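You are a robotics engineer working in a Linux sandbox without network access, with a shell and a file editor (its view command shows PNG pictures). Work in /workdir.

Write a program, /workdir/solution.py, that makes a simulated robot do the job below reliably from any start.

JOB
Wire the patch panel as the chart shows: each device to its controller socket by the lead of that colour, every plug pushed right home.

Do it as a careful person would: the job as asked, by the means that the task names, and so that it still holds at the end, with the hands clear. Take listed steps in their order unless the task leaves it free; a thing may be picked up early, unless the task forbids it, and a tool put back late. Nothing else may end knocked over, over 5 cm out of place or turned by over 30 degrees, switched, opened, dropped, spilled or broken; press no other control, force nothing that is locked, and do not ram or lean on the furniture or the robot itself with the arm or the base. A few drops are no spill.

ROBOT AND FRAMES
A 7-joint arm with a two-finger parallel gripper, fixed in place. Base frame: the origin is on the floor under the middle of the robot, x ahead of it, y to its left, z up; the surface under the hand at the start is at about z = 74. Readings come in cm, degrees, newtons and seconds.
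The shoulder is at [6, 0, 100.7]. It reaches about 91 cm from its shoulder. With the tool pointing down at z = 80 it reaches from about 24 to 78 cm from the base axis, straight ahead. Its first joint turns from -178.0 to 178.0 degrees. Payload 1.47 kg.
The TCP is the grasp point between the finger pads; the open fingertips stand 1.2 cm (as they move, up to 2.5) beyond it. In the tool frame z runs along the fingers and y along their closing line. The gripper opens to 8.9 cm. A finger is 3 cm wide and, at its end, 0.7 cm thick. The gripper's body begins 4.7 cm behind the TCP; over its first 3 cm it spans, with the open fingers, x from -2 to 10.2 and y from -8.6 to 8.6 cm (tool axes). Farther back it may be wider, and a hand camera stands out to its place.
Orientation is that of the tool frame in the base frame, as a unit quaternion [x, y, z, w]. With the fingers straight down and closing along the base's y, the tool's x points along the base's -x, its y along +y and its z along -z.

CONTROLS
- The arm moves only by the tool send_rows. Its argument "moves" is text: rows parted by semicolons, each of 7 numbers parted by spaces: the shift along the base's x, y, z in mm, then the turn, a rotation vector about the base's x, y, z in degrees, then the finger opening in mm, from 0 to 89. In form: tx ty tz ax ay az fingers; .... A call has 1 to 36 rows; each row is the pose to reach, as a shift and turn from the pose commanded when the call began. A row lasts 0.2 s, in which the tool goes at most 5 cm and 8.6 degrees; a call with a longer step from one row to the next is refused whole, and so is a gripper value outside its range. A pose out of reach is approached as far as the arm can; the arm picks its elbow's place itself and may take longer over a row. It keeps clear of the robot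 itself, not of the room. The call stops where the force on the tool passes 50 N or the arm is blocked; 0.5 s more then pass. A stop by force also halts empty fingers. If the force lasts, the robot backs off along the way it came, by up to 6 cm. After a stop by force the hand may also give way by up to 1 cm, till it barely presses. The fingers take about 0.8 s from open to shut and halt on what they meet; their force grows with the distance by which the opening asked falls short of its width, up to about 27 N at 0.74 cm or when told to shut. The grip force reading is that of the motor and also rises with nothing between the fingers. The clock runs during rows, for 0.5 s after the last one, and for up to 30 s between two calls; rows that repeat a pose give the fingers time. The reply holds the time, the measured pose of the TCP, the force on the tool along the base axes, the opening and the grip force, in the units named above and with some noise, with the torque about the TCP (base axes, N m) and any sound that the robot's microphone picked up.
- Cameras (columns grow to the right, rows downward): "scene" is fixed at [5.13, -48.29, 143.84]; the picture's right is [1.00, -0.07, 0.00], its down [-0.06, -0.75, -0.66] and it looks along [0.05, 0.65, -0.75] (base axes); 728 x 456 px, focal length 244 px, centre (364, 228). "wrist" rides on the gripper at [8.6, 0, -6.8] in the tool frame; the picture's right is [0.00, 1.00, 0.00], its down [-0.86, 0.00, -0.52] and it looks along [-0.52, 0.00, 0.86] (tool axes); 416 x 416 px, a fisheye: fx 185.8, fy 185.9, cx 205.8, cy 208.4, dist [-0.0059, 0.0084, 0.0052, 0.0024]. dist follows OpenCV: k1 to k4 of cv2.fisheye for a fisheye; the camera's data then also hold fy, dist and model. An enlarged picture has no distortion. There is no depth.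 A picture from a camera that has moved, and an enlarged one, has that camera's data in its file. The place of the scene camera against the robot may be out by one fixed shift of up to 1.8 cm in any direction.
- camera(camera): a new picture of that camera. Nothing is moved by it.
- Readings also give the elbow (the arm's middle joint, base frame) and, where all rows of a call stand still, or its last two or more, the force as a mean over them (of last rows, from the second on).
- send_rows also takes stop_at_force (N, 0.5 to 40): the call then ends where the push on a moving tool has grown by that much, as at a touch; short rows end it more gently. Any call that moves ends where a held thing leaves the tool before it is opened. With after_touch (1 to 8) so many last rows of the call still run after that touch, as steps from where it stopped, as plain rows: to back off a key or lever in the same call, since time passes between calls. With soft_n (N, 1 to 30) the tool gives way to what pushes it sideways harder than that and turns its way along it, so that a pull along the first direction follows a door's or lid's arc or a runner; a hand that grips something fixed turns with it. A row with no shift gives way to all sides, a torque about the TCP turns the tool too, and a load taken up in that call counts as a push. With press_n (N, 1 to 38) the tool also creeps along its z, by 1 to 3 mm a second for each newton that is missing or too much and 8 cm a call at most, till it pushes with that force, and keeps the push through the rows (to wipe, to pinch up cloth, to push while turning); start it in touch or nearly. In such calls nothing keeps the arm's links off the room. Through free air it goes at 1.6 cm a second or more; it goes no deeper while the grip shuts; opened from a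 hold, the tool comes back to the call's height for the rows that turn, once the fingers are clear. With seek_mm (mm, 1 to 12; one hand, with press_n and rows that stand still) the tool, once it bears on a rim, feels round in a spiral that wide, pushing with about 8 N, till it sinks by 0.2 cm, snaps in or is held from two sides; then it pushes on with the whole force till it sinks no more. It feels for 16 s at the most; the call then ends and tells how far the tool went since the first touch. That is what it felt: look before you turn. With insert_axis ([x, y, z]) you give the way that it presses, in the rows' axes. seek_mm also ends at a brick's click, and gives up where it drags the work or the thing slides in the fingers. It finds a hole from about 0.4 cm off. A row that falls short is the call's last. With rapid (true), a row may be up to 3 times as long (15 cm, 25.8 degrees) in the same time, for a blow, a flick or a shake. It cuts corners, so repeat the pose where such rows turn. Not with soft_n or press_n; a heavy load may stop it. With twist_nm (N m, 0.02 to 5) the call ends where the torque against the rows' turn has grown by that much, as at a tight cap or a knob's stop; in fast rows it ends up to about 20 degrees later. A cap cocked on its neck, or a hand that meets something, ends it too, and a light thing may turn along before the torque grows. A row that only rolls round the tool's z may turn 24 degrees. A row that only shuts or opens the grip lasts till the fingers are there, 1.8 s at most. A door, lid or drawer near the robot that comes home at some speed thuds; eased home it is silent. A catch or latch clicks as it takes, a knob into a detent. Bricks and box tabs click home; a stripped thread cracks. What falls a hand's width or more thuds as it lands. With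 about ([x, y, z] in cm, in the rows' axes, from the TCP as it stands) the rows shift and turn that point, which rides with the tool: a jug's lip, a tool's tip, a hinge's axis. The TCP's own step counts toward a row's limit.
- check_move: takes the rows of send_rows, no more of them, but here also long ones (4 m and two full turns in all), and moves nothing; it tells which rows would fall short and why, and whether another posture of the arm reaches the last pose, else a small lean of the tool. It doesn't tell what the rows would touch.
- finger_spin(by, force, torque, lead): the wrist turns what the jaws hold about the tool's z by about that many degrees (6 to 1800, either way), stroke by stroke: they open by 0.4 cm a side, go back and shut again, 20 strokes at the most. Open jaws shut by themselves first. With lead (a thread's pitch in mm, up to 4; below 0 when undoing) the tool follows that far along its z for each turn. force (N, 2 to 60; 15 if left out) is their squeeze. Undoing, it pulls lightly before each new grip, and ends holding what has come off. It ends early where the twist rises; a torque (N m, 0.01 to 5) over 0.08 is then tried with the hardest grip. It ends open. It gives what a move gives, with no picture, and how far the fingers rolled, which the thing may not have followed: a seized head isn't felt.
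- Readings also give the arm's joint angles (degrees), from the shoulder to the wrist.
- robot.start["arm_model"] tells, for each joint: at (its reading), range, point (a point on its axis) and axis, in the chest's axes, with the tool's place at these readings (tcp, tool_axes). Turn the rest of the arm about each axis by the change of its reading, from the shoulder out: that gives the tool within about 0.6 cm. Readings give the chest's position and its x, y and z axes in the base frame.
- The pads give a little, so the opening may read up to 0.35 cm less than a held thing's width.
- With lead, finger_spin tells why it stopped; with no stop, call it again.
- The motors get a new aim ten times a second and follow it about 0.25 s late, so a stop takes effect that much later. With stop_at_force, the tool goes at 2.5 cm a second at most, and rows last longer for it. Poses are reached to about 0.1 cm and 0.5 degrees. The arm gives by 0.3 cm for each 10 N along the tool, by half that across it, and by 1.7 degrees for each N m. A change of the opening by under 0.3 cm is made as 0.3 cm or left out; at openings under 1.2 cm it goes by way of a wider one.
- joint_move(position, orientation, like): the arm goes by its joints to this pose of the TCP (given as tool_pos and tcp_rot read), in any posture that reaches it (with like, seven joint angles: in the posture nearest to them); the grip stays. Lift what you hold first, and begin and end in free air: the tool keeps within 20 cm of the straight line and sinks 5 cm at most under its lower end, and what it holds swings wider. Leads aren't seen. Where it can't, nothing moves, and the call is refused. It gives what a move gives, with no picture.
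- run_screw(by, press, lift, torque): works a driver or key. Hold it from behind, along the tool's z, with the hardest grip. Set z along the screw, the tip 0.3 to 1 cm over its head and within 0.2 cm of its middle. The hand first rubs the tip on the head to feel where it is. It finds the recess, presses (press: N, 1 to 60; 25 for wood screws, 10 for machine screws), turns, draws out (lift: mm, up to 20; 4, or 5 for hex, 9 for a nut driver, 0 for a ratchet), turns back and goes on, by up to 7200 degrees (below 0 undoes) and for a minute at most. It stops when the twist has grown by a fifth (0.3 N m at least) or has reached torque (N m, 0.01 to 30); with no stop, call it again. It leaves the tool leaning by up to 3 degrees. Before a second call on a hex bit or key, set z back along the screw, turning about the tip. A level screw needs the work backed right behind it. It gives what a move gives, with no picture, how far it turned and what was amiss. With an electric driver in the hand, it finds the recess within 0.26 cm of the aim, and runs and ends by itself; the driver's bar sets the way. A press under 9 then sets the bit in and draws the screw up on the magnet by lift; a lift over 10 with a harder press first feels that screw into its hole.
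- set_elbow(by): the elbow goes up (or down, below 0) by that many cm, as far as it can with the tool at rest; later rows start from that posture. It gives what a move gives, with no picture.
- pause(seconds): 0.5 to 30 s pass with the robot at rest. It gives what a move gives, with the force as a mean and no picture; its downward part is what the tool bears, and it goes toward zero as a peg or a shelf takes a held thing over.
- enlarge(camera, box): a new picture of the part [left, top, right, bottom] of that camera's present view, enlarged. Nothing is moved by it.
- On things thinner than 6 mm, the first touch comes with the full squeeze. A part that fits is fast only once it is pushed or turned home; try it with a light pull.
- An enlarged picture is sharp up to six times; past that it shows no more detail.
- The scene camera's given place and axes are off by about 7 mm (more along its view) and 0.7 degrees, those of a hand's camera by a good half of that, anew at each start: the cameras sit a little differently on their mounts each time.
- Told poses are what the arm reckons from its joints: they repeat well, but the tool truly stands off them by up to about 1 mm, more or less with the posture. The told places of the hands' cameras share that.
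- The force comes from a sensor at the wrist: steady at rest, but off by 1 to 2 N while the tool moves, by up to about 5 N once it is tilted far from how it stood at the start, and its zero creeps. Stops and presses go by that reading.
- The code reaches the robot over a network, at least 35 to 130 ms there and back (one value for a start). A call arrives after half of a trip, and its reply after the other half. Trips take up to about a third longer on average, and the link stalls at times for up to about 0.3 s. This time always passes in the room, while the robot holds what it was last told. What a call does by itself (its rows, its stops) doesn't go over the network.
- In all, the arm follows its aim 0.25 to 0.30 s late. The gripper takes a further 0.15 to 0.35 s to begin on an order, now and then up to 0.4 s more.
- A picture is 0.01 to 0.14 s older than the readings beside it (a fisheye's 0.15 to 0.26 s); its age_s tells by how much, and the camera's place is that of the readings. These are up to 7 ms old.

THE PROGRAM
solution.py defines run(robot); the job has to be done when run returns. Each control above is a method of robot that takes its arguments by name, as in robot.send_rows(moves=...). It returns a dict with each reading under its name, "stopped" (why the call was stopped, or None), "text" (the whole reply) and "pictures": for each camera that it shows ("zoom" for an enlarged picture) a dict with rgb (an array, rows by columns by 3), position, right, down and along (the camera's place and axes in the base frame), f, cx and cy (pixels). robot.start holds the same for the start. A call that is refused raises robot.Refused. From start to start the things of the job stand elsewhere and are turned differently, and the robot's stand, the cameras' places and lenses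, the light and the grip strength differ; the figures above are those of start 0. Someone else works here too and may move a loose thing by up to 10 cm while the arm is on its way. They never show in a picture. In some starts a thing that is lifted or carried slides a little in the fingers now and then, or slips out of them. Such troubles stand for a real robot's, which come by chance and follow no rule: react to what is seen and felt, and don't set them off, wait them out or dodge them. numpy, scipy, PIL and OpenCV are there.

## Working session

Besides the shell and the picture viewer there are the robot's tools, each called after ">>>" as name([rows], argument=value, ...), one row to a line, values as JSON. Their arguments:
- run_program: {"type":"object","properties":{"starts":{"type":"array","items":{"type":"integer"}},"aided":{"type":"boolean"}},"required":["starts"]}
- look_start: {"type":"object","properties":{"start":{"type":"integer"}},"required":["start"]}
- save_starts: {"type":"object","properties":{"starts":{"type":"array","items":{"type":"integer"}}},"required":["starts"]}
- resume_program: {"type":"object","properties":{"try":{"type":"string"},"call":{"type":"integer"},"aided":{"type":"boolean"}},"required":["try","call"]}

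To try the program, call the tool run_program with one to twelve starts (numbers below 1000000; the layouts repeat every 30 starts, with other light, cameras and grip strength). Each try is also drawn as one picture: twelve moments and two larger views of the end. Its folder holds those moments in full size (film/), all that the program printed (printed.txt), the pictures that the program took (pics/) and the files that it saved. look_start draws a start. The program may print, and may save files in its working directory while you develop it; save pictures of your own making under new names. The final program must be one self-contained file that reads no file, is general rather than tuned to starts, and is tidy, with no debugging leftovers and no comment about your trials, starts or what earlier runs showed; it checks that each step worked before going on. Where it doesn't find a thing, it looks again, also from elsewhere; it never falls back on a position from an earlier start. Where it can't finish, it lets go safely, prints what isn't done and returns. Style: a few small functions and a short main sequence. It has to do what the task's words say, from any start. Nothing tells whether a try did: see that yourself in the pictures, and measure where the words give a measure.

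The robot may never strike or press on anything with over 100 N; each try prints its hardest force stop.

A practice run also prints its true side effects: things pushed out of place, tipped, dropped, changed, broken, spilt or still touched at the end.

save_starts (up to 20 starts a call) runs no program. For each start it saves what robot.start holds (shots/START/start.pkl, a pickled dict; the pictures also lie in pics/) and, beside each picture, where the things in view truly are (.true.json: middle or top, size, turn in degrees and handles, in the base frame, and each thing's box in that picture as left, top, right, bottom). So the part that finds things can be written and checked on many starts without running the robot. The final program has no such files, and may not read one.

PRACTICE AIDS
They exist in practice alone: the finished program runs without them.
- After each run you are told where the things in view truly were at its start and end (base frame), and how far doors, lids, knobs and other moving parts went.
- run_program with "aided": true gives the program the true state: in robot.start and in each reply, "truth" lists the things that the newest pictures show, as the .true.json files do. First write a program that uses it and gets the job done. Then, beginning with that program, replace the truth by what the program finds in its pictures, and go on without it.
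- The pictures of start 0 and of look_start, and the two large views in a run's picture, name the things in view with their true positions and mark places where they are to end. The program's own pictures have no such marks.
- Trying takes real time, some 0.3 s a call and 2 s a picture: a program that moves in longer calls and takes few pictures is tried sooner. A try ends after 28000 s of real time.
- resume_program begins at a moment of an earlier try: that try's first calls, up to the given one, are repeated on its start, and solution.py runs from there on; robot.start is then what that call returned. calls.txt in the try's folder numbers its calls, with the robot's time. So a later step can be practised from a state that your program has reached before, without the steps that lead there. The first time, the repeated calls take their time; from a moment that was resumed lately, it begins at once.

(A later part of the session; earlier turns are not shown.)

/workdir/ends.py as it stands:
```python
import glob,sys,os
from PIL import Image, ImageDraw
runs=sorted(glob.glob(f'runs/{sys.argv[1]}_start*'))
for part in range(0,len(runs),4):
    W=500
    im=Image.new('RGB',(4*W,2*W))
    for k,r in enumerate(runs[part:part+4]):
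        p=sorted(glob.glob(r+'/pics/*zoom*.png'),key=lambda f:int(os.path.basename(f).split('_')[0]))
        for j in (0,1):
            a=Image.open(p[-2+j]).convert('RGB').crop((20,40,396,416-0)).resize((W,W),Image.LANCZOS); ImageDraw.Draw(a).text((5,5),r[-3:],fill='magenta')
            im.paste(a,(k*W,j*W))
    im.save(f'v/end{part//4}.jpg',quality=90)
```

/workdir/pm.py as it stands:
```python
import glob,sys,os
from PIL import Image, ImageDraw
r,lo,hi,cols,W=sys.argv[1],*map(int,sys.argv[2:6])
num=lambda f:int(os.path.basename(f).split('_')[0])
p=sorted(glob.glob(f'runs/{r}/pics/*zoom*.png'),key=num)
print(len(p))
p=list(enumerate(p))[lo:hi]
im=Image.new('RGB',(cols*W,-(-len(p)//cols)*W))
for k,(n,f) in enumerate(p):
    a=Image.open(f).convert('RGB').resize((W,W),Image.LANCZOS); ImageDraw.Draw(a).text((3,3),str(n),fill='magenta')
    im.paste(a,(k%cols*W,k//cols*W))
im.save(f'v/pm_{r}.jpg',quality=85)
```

View /workdir/v/pm_032_start131.jpg

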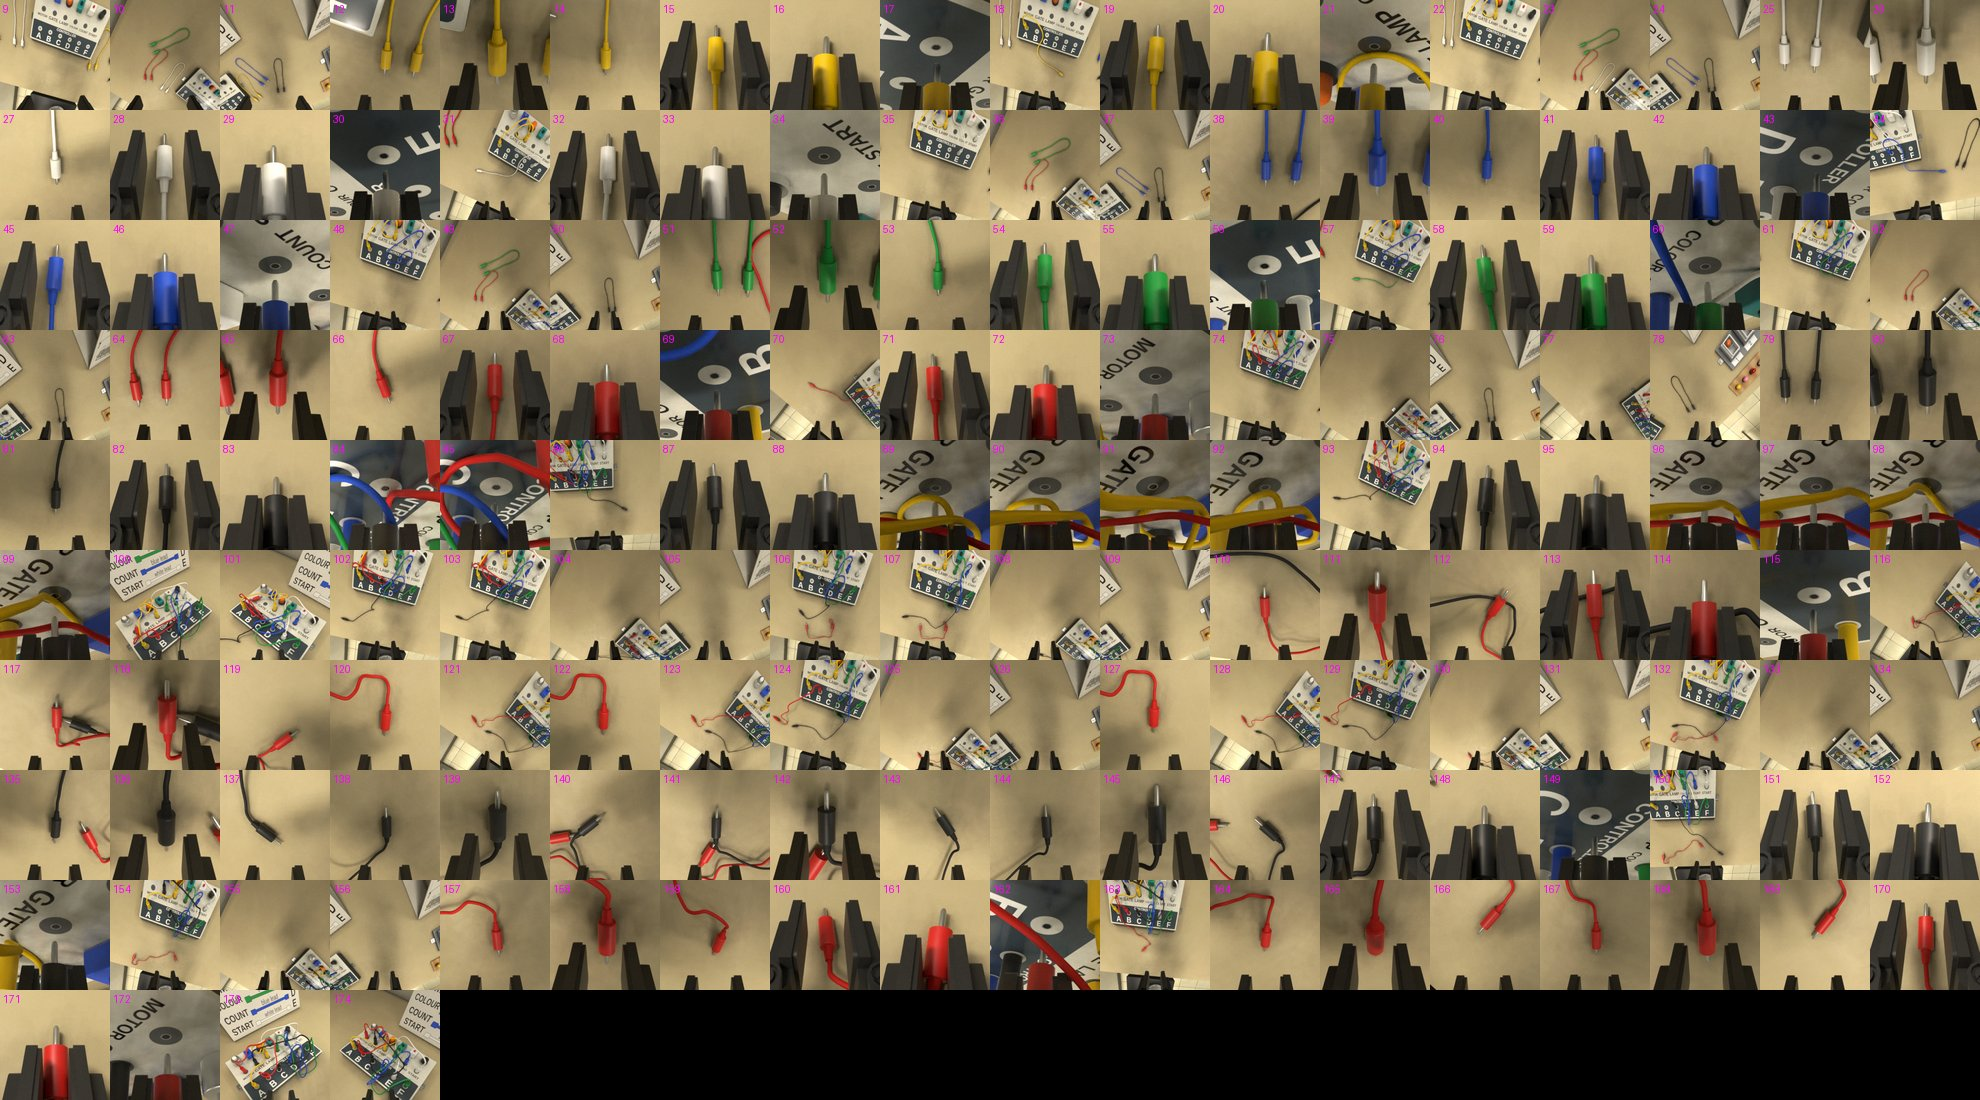

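View /workdir/v/pm_032_start126.jpg

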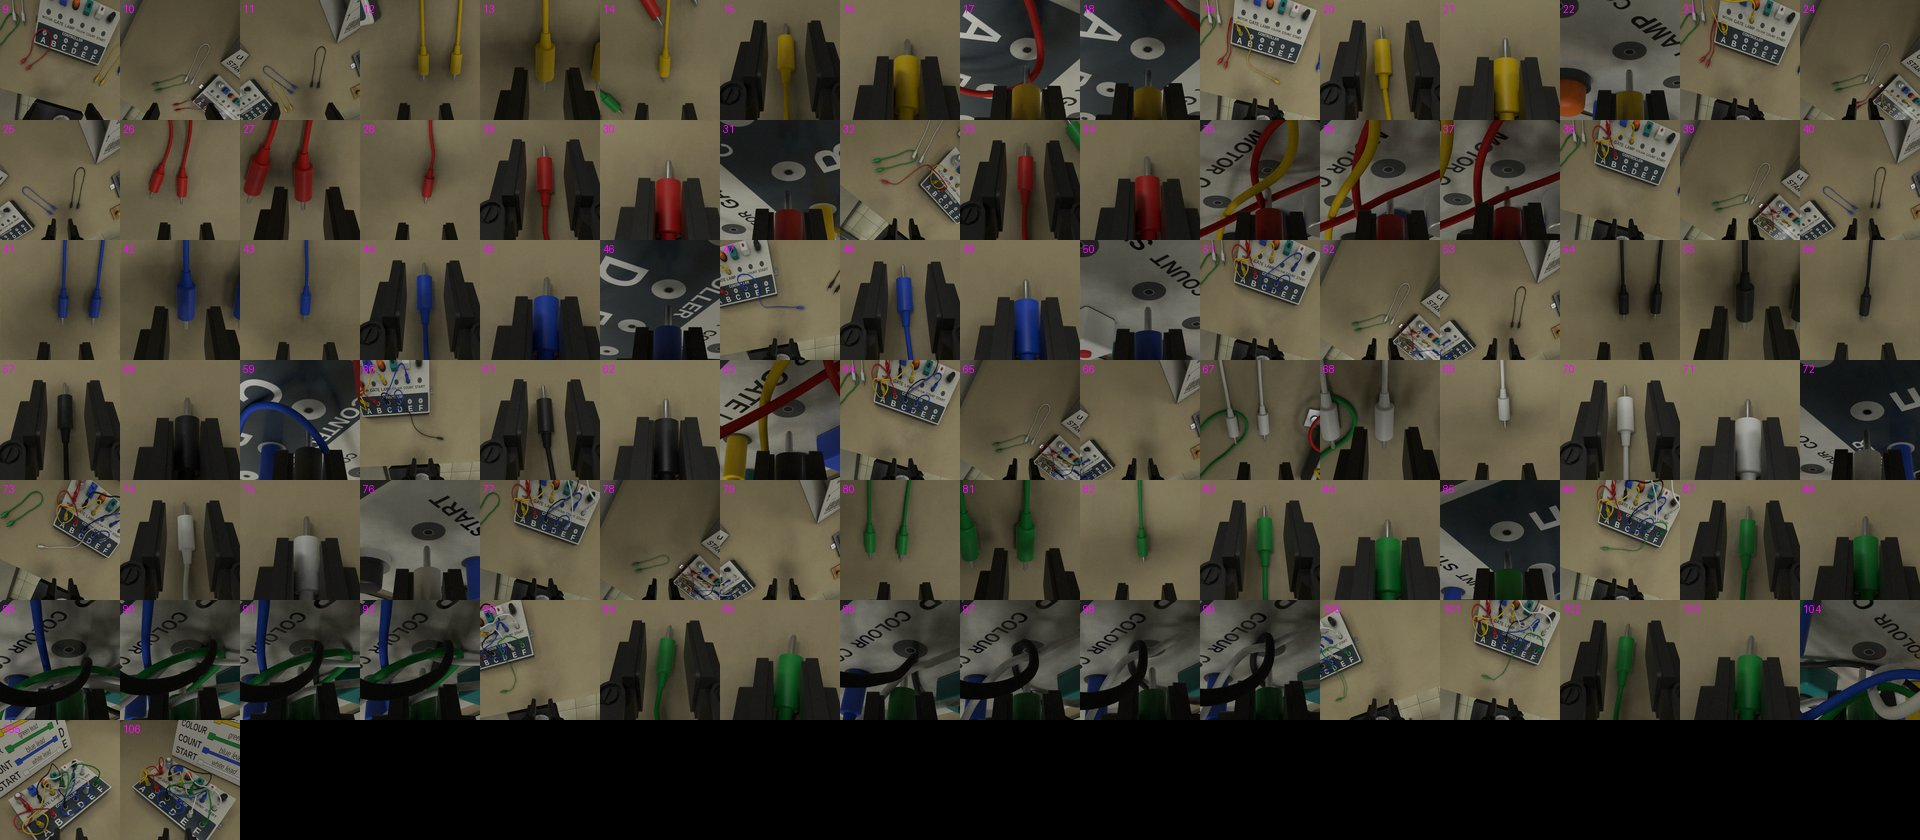

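>>> run_program(starts=[140,141,142,143,144,145,146,147,148,149,150,151], aided=false)

```text
start 140: the program ran to its end; ended at 1761 s after 895 calls; force stops 0; side effects: none; picture: runs/033_start140/film.png
truly, at the start (base frame, cm): patch lead middle [58.7, 29.4, 74.7]; plug middle [49.1, 35.7, 74.6], turned -115.0 degrees; plug middle [47.4, 32.0, 74.6], turned -115.0 degrees; patch lead middle [68.9, 31.0, 74.2]; plug middle [57.2, 30.2, 74.6], turned -76.0 degrees; plug middle [58.2, 26.3, 74.6], turned -76.0 degrees; patch lead middle [66.9, 15.8, 74.2]; plug middle [56.6, 20.6, 74.6], turned -111.0 degrees; plug middle [55.2, 16.8, 74.6], turned -111.0 degrees; patch lead middle [61.5, -20.3, 77.3]; plug middle [51.9, -20.4, 74.6], turned -88.0 degrees; plug middle [52.1, -24.4, 74.6], turned -88.0 degrees; patch lead middle [55.3, -37.0, 74.4]; plug middle [47.4, -28.8, 74.6], turned -129.0 degrees; plug middle [44.9, -31.9, 74.6], turned -129.0 degrees; patch lead middle [66.4, -34.1, 74.2]
truly, at the end (base frame, cm): patch lead middle [69.1, -10.9, 81.6]; plug middle [68.8, -7.4, 78.5], turned 89.0 degrees; plug middle [61.8, -17.0, 78.5], turned -23.0 degrees; patch lead middle [65.5, 8.5, 79.7]; plug middle [68.8, 7.0, 78.5], turned 76.0 degrees; plug middle [61.8, 2.2, 78.5], turned -37.0 degrees; patch lead middle [70.3, -9.7, 81.9]; plug middle [68.8, -17.0, 78.5], turned -163.0 degrees; plug middle [61.8, -12.2, 78.5], turned -21.0 degrees; patch lead middle [69.4, 2.2, 79.9]; plug middle [61.8, 7.0, 78.5], turned -159.0 degrees; plug middle [68.8, -2.6, 78.5], turned -2.0 degrees; patch lead middle [67.2, -13.5, 79.3]; plug middle [61.8, -7.4, 78.5], turned -144.0 degrees; plug middle [68.8, -12.2, 78.5],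 turned 22.0 degrees; patch lead middle [67.7, -6.4, 81.0]
Every lead is plugged in as the chart shows.

start 141: the program ran to its end; ended at 1412 s after 734 calls; force stops 0; side effects: none; picture: runs/033_start141/film.png
truly, at the start (base frame, cm): patch lead middle [75.1, 37.3, 74.2]; plug middle [63.4, 37.6, 74.6], turned -82.0 degrees; plug middle [64.0, 33.6, 74.6], turned -82.0 degrees; patch lead middle [61.9, 37.0, 74.3]; plug middle [51.2, 40.4, 74.6], turned -107.0 degrees; plug middle [50.0, 36.6, 74.6], turned -107.0 degrees; patch lead middle [57.2, 25.7, 74.2]; plug middle [47.5, 29.7, 74.6], turned -122.0 degrees; plug middle [45.3, 26.3, 74.6], turned -122.0 degrees; patch lead middle [74.5, -24.0, 74.2]; plug middle [65.6, -16.5, 74.6], turned -121.0 degrees; plug middle [63.6, -19.9, 74.6], turned -121.0 degrees; patch lead middle [75.4, -34.9, 74.2]; plug middle [66.4, -27.5, 74.6], turned -119.0 degrees; plug middle [64.4, -31.0, 74.6], turned -120.0 degrees; patch lead middle [62.6, -22.3, 74.6]
truly, at the end (base frame, cm): patch lead middle [62.9, -0.7, 81.0]; plug middle [63.8, 2.6, 78.5], turned 84.0 degrees; plug middle [56.8, -7.0, 78.5], turned -34.0 degrees; patch lead middle [62.4, 18.2, 79.7]; plug middle [63.8, 17.0, 78.5], turned 73.0 degrees; plug middle [56.8, 12.2, 78.5], turned -24.0 degrees; patch lead middle [65.0, -2.0, 80.5]; plug middle [63.8, -7.0, 78.5], turned -28.0 degrees; plug middle [56.8, -2.2, 78.5], turned -17.0 degrees; patch lead middle [55.8, 10.1, 80.8]; plug middle [63.8, 7.5, 78.5], turned -104.0 degrees; plug middle [56.8, 17.0, 78.5], turned -161.0 degrees; patch lead middle [57.3, 1.1, 80.5]; plug middle [56.8, 2.6, 78.5], turned -144.0 degrees; plug middle [63.8, -2.2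, 78.5], turned 102.0 degrees; patch lead middle [63.6, 4.5, 81.9]
Every lead is plugged in as the chart shows.

start 142: the program ran to its end; ended at 1443 s after 752 calls; force stops 0; side effects: none; picture: runs/033_start142/film.png
truly, at the start (base frame, cm): patch lead middle [50.9, 26.2, 74.2]; plug middle [39.8, 22.7, 74.6], turned -62.0 degrees; plug middle [41.7, 19.2, 74.6], turned -62.0 degrees; patch lead middle [63.0, 23.2, 74.4]; plug middle [51.6, 26.8, 74.7], turned -99.0 degrees; plug middle [51.6, 22.4, 74.7], turned -97.0 degrees; patch lead middle [55.7, 19.0, 74.2]; plug middle [45.2, 13.8, 74.6], turned -53.0 degrees; plug middle [47.7, 10.6, 74.6], turned -56.0 degrees; patch lead middle [71.8, -39.7, 74.2]; plug middle [62.7, -32.4, 74.6], turned -119.0 degrees; plug middle [60.7, -35.9, 74.6], turned -119.0 degrees; patch lead middle [58.0, -38.6, 74.3]; plug middle [47.3, -33.5, 74.6], turned -100.0 degrees; plug middle [46.6, -37.5, 74.6], turned -100.0 degrees; patch lead middle [49.7, -42.1, 74.2]
truly, at the end (base frame, cm): patch lead middle [58.7, -16.3, 81.0]; plug middle [58.8, -12.4, 78.5], turned 116.0 degrees; plug middle [51.8, -22.0, 78.5], turned -38.0 degrees; patch lead middle [54.1, -4.4, 81.6]; plug middle [58.8, 2.0, 78.5], turned 83.0 degrees; plug middle [51.8, -2.8, 78.5], turned -37.0 degrees; patch lead middle [59.8, -14.8, 84.5]; plug middle [58.8, -22.0, 78.5], turned -178.0 degrees; plug middle [51.8, -17.2, 78.5], turned -22.0 degrees; patch lead middle [51.6, -4.5, 79.8]; plug middle [58.8, -7.6, 78.5], turned -79.0 degrees; plug middle [51.8, 2.0, 78.5], turned -162.0 degrees; patch lead middle [57.5, -18.2, 79.6]; plug middle [51.8, -12.4, 78.5], turned -156.0 degrees; plug middle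 [58.8, -17.2, 78.5], turned 110.0 degrees; patch lead middle [59.6, -10.1, 81.3]
Every lead is plugged in as the chart shows.

start 143: the program ran to its end; ended at 1805 s after 871 calls; force stops 0; side effects: none; picture: runs/033_start143/film.png
truly, at the start (base frame, cm): patch lead middle [47.4, 46.6, 74.2]; plug middle [36.4, 42.8, 74.6], turned -61.0 degrees; plug middle [38.3, 39.3, 74.6], turned -61.0 degrees; patch lead middle [52.2, 24.5, 74.2]; plug middle [40.6, 23.2, 74.6], turned -74.0 degrees; plug middle [41.7, 19.4, 74.6], turned -74.0 degrees; patch lead middle [49.5, 11.9, 78.6]; plug middle [39.9, 14.7, 74.6], turned -93.0 degrees; plug middle [39.7, 10.7, 74.6], turned -93.0 degrees; patch lead middle [71.6, -24.0, 74.2]; plug middle [59.9, -24.5, 74.6], turned -78.0 degrees; plug middle [60.8, -28.4, 74.6], turned -78.0 degrees; patch lead middle [52.0, -32.2, 74.2]; plug middle [40.5, -28.8, 74.6], turned -85.0 degrees; plug middle [40.8, -32.8, 74.6], turned -85.0 degrees; patch lead middle [59.2, -30.5, 74.3]
truly, at the end (base frame, cm): patch lead middle [56.8, -3.1, 80.1]; plug middle [58.8, -2.4, 78.5], turned 174.0 degrees; plug middle [51.8, -12.0, 78.5], turned -27.0 degrees; patch lead middle [56.8, 13.5, 79.4]; plug middle [58.8, 12.0, 78.5], turned 90.0 degrees; plug middle [51.8, 7.2, 78.5], turned -37.0 degrees; patch lead middle [58.8, -4.3, 80.0]; plug middle [58.8, -12.0, 78.5], turned -137.0 degrees; plug middle [51.8, -7.2, 78.5], turned -20.0 degrees; patch lead middle [52.9, 5.8, 80.6]; plug middle [51.8, 12.0, 78.5], turned -147.0 degrees; plug middle [58.8, 2.4, 78.5], turned 103.0 degrees; patch lead middle [55.5, 0.7, 82.3]; plug middle [51.8, -2.4, 78.5], turned -169.0 degrees; plug middle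 [58.8, -7.2, 78.5], turned 82.0 degrees; patch lead middle [55.5, -1.6, 83.8]
Every lead is plugged in as the chart shows.

start 144: the program ran to its end; ended at 1603 s after 785 calls; force stops 0; side effects: none; picture: runs/033_start144/film.png
truly, at the start (base frame, cm): patch lead middle [61.3, 40.3, 74.2]; plug middle [49.9, 42.7, 74.6], turned -92.0 degrees; plug middle [49.8, 38.7, 74.6], turned -92.0 degrees; patch lead middle [72.0, 34.8, 74.2]; plug middle [60.3, 34.5, 74.6], turned -79.0 degrees; plug middle [61.1, 30.6, 74.6], turned -79.0 degrees; patch lead middle [59.8, 22.2, 74.2]; plug middle [49.5, 27.8, 74.6], turned -108.0 degrees; plug middle [48.3, 24.0, 74.6], turned -108.0 degrees; patch lead middle [50.1, -25.6, 74.2]; plug middle [41.1, -18.7, 74.6], turned -113.0 degrees; plug middle [38.7, -22.1, 74.6], turned -116.0 degrees; patch lead middle [59.3, -26.8, 74.3]; plug middle [50.2, -19.4, 74.6], turned -119.0 degrees; plug middle [47.9, -23.8, 74.6], turned -115.0 degrees; patch lead middle [55.8, -35.8, 74.2]
truly, at the end (base frame, cm): patch lead middle [58.8, -5.9, 81.3]; plug middle [58.8, -2.4, 78.5], turned 99.0 degrees; plug middle [51.8, -12.0, 78.5], turned -24.0 degrees; patch lead middle [53.3, 11.9, 81.4]; plug middle [58.8, 12.0, 78.5], turned 72.0 degrees; plug middle [51.8, 7.2, 78.5], turned -33.0 degrees; patch lead middle [59.7, -4.7, 84.1]; plug middle [58.8, -12.0, 78.5], turned 172.0 degrees; plug middle [51.8, -7.2, 78.5], turned -33.0 degrees; patch lead middle [58.0, 7.2, 79.6]; plug middle [51.8, 12.0, 78.5], turned -155.0 degrees; plug middle [58.8, 2.4, 78.6], turned 61.0 degrees; patch lead middle [52.8, -4.1, 79.9]; plug middle [51.8, -2.4, 78.5], turned -163.0 degrees; plug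 middle [58.8, -7.2, 78.5], turned 105.0 degrees; patch lead middle [61.3, 5.5, 81.4]
Every lead is plugged in as the chart shows.

start 145: the program ran to its end; ended at 2861 s after 1426 calls; force stops 0; side effects: none; picture: runs/033_start145/film.png
truly, at the start (base frame, cm): patch lead middle [56.1, 36.7, 74.2]; plug middle [46.9, 43.8, 74.6], turned -118.0 degrees; plug middle [45.0, 40.3, 74.6], turned -118.0 degrees; patch lead middle [70.7, 31.8, 74.3]; plug middle [59.6, 34.7, 74.6], turned -101.0 degrees; plug middle [58.9, 30.8, 74.6], turned -101.0 degrees; patch lead middle [58.3, 24.7, 74.2]; plug middle [46.8, 26.9, 74.6], turned -91.0 degrees; plug middle [46.8, 22.9, 74.6], turned -91.0 degrees; patch lead middle [54.2, -22.4, 74.2]; plug middle [42.9, -19.4, 74.6], turned -95.0 degrees; plug middle [42.6, -23.4, 74.6], turned -95.0 degrees; patch lead middle [73.0, -34.4, 74.2]; plug middle [62.5, -29.3, 74.6], turned -106.0 degrees; plug middle [61.4, -33.2, 74.6], turned -106.0 degrees; patch lead middle [48.6, -39.3, 74.2]
truly, at the end (base frame, cm): patch lead middle [55.9, -11.2, 81.7]; plug middle [51.8, -12.0, 78.5], turned 43.0 degrees; plug middle [58.8, -2.4, 78.5], turned -109.0 degrees; patch lead middle [61.0, 12.2, 80.6]; plug middle [58.8, 12.0, 78.5], turned 172.0 degrees; plug middle [51.8, 7.2, 78.5], turned -20.0 degrees; patch lead middle [61.0, -4.6, 81.5]; plug middle [58.8, -12.0, 78.5], turned -174.0 degrees; plug middle [51.8, -7.2, 78.6], turned -37.0 degrees; patch lead middle [60.0, 7.4, 80.6]; plug middle [51.8, 12.0, 78.6], turned -147.0 degrees; plug middle [58.8, 2.4, 78.6], turned 99.0 degrees; patch lead middle [58.6, -1.2, 80.1]; plug middle [58.8, -7.2, 78.5], turned -87.0 degrees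; plug middle [51.8, -2.4, 78.5], turned -168.0 degrees; patch lead middle [61.7, 1.8, 80.5]
Every lead is plugged in as the chart shows.

start 146: the program ran to its end; ended at 1386 s after 685 calls; force stops 0; side effects: none; picture: runs/033_start146/film.png
truly, at the start (base frame, cm): patch lead middle [50.0, 42.3, 74.2]; plug middle [39.3, 37.8, 74.6], turned -57.0 degrees; plug middle [41.4, 34.4, 74.6], turned -57.0 degrees; patch lead middle [73.8, 31.4, 74.2]; plug middle [63.8, 33.8, 74.6], turned -117.0 degrees; plug middle [62.0, 30.2, 74.6], turned -117.0 degrees; patch lead middle [51.4, 17.0, 76.9]; plug middle [41.8, 15.0, 74.6], turned -75.0 degrees; plug middle [42.8, 11.3, 74.6], turned -75.0 degrees; patch lead middle [47.6, -17.3, 74.2]; plug middle [38.9, -10.3, 74.6], turned -78.0 degrees; plug middle [39.7, -14.2, 74.6], turned -78.0 degrees; patch lead middle [48.9, -28.0, 74.2]; plug middle [37.7, -24.5, 74.6], turned -97.0 degrees; plug middle [37.2, -28.5, 74.6], turned -97.0 degrees; patch lead middle [63.2, -38.9, 74.2]
truly, at the end (base frame, cm): patch lead middle [53.1, -5.1, 83.6]; plug middle [58.8, -2.4, 78.5], turned 91.0 degrees; plug middle [51.8, -12.0, 78.5], turned -32.0 degrees; patch lead middle [59.0, 13.8, 79.5]; plug middle [58.8, 12.0, 78.5], turned -153.0 degrees; plug middle [51.8, 7.2, 78.5], turned -3.0 degrees; patch lead middle [56.8, -8.4, 82.0]; plug middle [58.8, -12.0, 78.5], turned -5.0 degrees; plug middle [51.8, -7.2, 78.5], turned 32.0 degrees; patch lead middle [61.3, 7.2, 80.1]; plug middle [51.8, 12.0, 78.5], turned -170.0 degrees; plug middle [58.8, 2.4, 78.5], turned -43.0 degrees; patch lead middle [57.3, -8.2, 79.6]; plug middle [51.8, -2.4, 78.5], turned -162.0 degrees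; plug middle [58.8, -7.2, 78.5], turned 97.0 degrees; patch lead middle [59.7, 0.0, 81.3]
Every lead is plugged in as the chart shows.

start 147: the program ran to its end; ended at 1299 s after 647 calls; force stops 0; side effects: none; picture: runs/033_start147/film.png
truly, at the start (base frame, cm): patch lead middle [49.2, 43.3, 74.2]; plug middle [37.5, 42.5, 74.6], turned -76.0 degrees; plug middle [38.5, 38.6, 74.6], turned -76.0 degrees; patch lead middle [68.5, 40.9, 74.2]; plug middle [56.8, 40.1, 74.6], turned -76.0 degrees; plug middle [57.8, 36.2, 74.6], turned -76.0 degrees; patch lead middle [60.2, 33.9, 74.2]; plug middle [48.6, 31.5, 74.6], turned -60.0 degrees; plug middle [50.6, 28.0, 74.6], turned -60.0 degrees; patch lead middle [48.7, -14.3, 74.2]; plug middle [40.4, -7.6, 74.6], turned -63.0 degrees; plug middle [42.2, -11.2, 74.6], turned -63.0 degrees; patch lead middle [64.0, -24.8, 74.2]; plug middle [52.3, -25.0, 74.6], turned -79.0 degrees; plug middle [53.0, -29.0, 74.6], turned -79.0 degrees; patch lead middle [65.9, -40.0, 74.2]
truly, at the end (base frame, cm): patch lead middle [58.7, -1.3, 81.5]; plug middle [58.8, 2.6, 78.5], turned 99.0 degrees; plug middle [51.8, -7.0, 78.5], turned -18.0 degrees; patch lead middle [54.8, 18.5, 80.0]; plug middle [58.8, 17.0, 78.5], turned 71.0 degrees; plug middle [51.8, 12.2, 78.5], turned -31.0 degrees; patch lead middle [58.4, 1.1, 84.4]; plug middle [58.8, -7.0, 78.5], turned -178.0 degrees; plug middle [51.8, -2.2, 78.5], turned -35.0 degrees; patch lead middle [61.2, 12.4, 80.0]; plug middle [51.8, 17.0, 78.5], turned -176.0 degrees; plug middle [58.8, 7.4, 78.5], turned -36.0 degrees; patch lead middle [53.3, 2.6, 80.5]; plug middle [51.8, 2.6, 78.5], turned -146.0 degrees; plug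 middle [58.8, -2.2, 78.5], turned 114.0 degrees; patch lead middle [59.9, 5.1, 81.3]
Every lead is plugged in as the chart shows.

start 148: the program ran to its end; ended at 1295 s after 644 calls; force stops 0; side effects: none; picture: runs/033_start148/film.png
truly, at the start (base frame, cm): patch lead middle [69.7, 40.3, 74.2]; plug middle [59.3, 45.7, 74.6], turned -108.0 degrees; plug middle [58.1, 41.9, 74.6], turned -108.0 degrees; patch lead middle [61.7, 32.6, 74.2]; plug middle [50.2, 34.9, 74.6], turned -91.0 degrees; plug middle [50.1, 30.9, 74.6], turned -91.0 degrees; patch lead middle [58.7, 19.8, 74.2]; plug middle [48.4, 24.0, 74.6], turned -112.0 degrees; plug middle [46.9, 20.3, 74.6], turned -112.0 degrees; patch lead middle [48.6, -17.4, 74.2]; plug middle [38.5, -12.0, 74.6], turned -73.0 degrees; plug middle [39.7, -15.8, 74.6], turned -73.0 degrees; patch lead middle [52.6, -38.4, 74.2]; plug middle [42.3, -33.0, 74.6], turned -108.0 degrees; plug middle [41.0, -36.8, 74.6], turned -108.0 degrees; patch lead middle [72.9, -42.4, 74.2]
truly, at the end (base frame, cm): patch lead middle [59.3, -6.9, 80.8]; plug middle [58.8, -2.4, 78.5], turned 103.0 degrees; plug middle [51.8, -12.0, 78.5], turned -36.0 degrees; patch lead middle [56.7, 12.9, 79.7]; plug middle [58.8, 12.0, 78.5], turned 84.0 degrees; plug middle [51.8, 7.2, 78.5], turned -35.0 degrees; patch lead middle [59.7, -4.6, 84.3]; plug middle [58.8, -12.0, 78.5], turned -156.0 degrees; plug middle [51.8, -7.2, 78.5], turned -17.0 degrees; patch lead middle [61.1, 8.4, 80.7]; plug middle [51.8, 12.0, 78.5], turned -170.0 degrees; plug middle [58.8, 2.4, 78.5], turned -29.0 degrees; patch lead middle [57.0, -8.3, 79.5]; plug middle [51.8, -2.4, 78.5], turned -152.0 degrees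; plug middle [58.8, -7.2, 78.5], turned 95.0 degrees; patch lead middle [60.0, 0.2, 81.2]
Every lead is plugged in as the chart shows.

start 149: the program ran to its end; ended at 1672 s after 825 calls; force stops 0; side effects: none; picture: runs/033_start149/film.png
truly, at the start (base frame, cm): patch lead middle [50.6, 39.8, 74.2]; plug middle [40.0, 35.1, 74.6], turned -56.0 degrees; plug middle [42.2, 31.8, 74.6], turned -56.0 degrees; patch lead middle [68.8, 35.6, 74.2]; plug middle [57.3, 37.5, 74.6], turned -90.0 degrees; plug middle [57.4, 33.5, 74.6], turned -90.0 degrees; patch lead middle [61.6, 19.6, 74.2]; plug middle [51.7, 24.6, 74.6], turned -119.0 degrees; plug middle [49.8, 21.1, 74.6], turned -119.0 degrees; patch lead middle [59.1, -27.3, 74.2]; plug middle [48.1, -22.8, 74.6], turned -103.0 degrees; plug middle [47.8, -26.4, 74.6], turned -102.0 degrees; patch lead middle [56.4, -33.0, 74.2]; plug middle [45.2, -31.3, 74.6], turned -89.0 degrees; plug middle [44.6, -35.1, 74.6], turned -83.0 degrees; patch lead middle [71.6, -36.8, 74.2]
truly, at the end (base frame, cm): patch lead middle [58.9, -6.4, 81.3]; plug middle [58.8, -2.4, 78.5], turned 79.0 degrees; plug middle [51.8, -12.0, 78.5], turned -27.0 degrees; patch lead middle [52.9, 8.9, 81.2]; plug middle [58.8, 12.0, 78.5], turned 71.0 degrees; plug middle [51.8, 7.2, 78.5], turned -36.0 degrees; patch lead middle [60.5, -5.2, 83.4]; plug middle [58.8, -12.0, 78.5], turned -155.0 degrees; plug middle [51.8, -7.2, 78.5], turned -19.0 degrees; patch lead middle [59.7, 4.9, 81.1]; plug middle [51.8, 12.0, 78.5], turned -143.0 degrees; plug middle [58.8, 2.4, 78.5], turned 26.0 degrees; patch lead middle [57.1, -8.5, 79.7]; plug middle [51.8, -2.4, 78.5], turned -149.0 degrees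; plug middle [58.8, -7.2, 78.5], turned 104.0 degrees; patch lead middle [59.6, 0.7, 81.1]
Every lead is plugged in as the chart shows.

start 150: the program ran to its end; ended at 2296 s after 1131 calls; force stops 0; side effects: none; picture: runs/033_start150/film.png
truly, at the start (base frame, cm): patch lead middle [52.1, 28.0, 74.2]; plug middle [42.2, 27.7, 74.6], turned -106.0 degrees; plug middle [41.1, 23.9, 74.6], turned -106.0 degrees; patch lead middle [50.5, 19.7, 74.2]; plug middle [42.6, 17.1, 74.6], turned -102.0 degrees; plug middle [41.7, 13.2, 74.6], turned -102.0 degrees; patch lead middle [66.9, 19.2, 74.2]; plug middle [56.5, 23.1, 74.6], turned -102.0 degrees; plug middle [55.7, 19.2, 74.6], turned -102.0 degrees; patch lead middle [67.8, -25.4, 75.3]; plug middle [61.3, -25.7, 74.6], turned -59.0 degrees; plug middle [62.9, -29.4, 74.6], turned -64.0 degrees; patch lead middle [57.5, -27.6, 74.3]; plug middle [46.6, -31.7, 74.6], turned -59.0 degrees; plug middle [48.6, -35.2, 74.6], turned -59.0 degrees; patch lead middle [48.5, -47.8, 74.2]
truly, at the end (base frame, cm): patch lead middle [61.8, -12.9, 80.3]; plug middle [58.8, -7.4, 78.5], turned -135.0 degrees; plug middle [51.8, -17.0, 78.5], turned -8.0 degrees; patch lead middle [59.0, 8.8, 78.9]; plug middle [58.8, 7.0, 78.5], turned -133.0 degrees; plug middle [51.8, 2.2, 78.5], turned -11.0 degrees; patch lead middle [59.4, -9.6, 81.4]; plug middle [58.8, -17.0, 78.5], turned 165.0 degrees; plug middle [51.8, -12.2, 78.5], turned -50.0 degrees; patch lead middle [58.3, 4.6, 82.0]; plug middle [51.8, 7.0, 78.5], turned 32.0 degrees; plug middle [58.8, -2.6, 78.5], turned -105.0 degrees; patch lead middle [53.3, -7.3, 81.0]; plug middle [51.8, -7.4, 78.5], turned -144.0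 degrees; plug middle [58.8, -12.2, 78.5], turned 112.0 degrees; patch lead middle [59.7, -6.3, 80.9]
Every lead is plugged in as the chart shows.

start 151: the program ran to its end; ended at 1479 s after 766 calls; force stops 0; side effects: none; picture: runs/033_start151/film.png
truly, at the start (base frame, cm): patch lead middle [71.7, 32.0, 74.2]; plug middle [61.0, 36.8, 74.6], turned -104.0 degrees; plug middle [60.0, 32.9, 74.6], turned -104.0 degrees; patch lead middle [50.8, 16.6, 74.6]; plug middle [41.7, 23.5, 74.6], turned -120.0 degrees; plug middle [39.8, 20.0, 74.6], turned -120.0 degrees; patch lead middle [60.0, 22.2, 74.2]; plug middle [49.3, 17.3, 74.6], turned -55.0 degrees; plug middle [51.6, 14.0, 74.6], turned -55.0 degrees; patch lead middle [56.1, -30.1, 74.2]; plug middle [46.6, -24.1, 74.6], turned -120.0 degrees; plug middle [44.6, -27.6, 74.6], turned -120.0 degrees; patch lead middle [74.8, -37.3, 74.2]; plug middle [63.5, -34.6, 74.6], turned -94.0 degrees; plug middle [63.2, -38.6, 74.6], turned -94.0 degrees; patch lead middle [60.9, -40.7, 74.2]
truly, at the end (base frame, cm): patch lead middle [64.2, -10.8, 82.0]; plug middle [63.8, -7.4, 78.5], turned 74.0 degrees; plug middle [56.8, -17.0, 78.5], turned -33.0 degrees; patch lead middle [62.9, 7.7, 79.5]; plug middle [63.8, 7.0, 78.5], turned 45.0 degrees; plug middle [56.8, 2.2, 78.5], turned -32.0 degrees; patch lead middle [62.1, -7.9, 79.9]; plug middle [56.8, -12.2, 78.5], turned -16.0 degrees; plug middle [63.8, -17.0, 78.5], turned 24.0 degrees; patch lead middle [62.6, -0.1, 79.8]; plug middle [56.8, 7.0, 78.5], turned -144.0 degrees; plug middle [63.8, -2.6, 78.5], turned 95.0 degrees; patch lead middle [60.8, -4.2, 80.6]; plug middle [63.8, -12.2, 78.5], turned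 -82.0 degrees; plug middle [56.8, -7.4, 78.5], turned -168.0 degrees; patch lead middle [62.8, -4.8, 82.4]
Every lead is plugged in as the chart shows.
```

```bash
cd /workdir; python ends.py 033; python pm.py 033_start145 9 400 18 110; python pm.py 033_start150 9 400 18 110; cmp solution.py ckpt/release_032.py && cmp solution.py runs/033_start150/solution.py && echo same
```

```text
125
117
same
```

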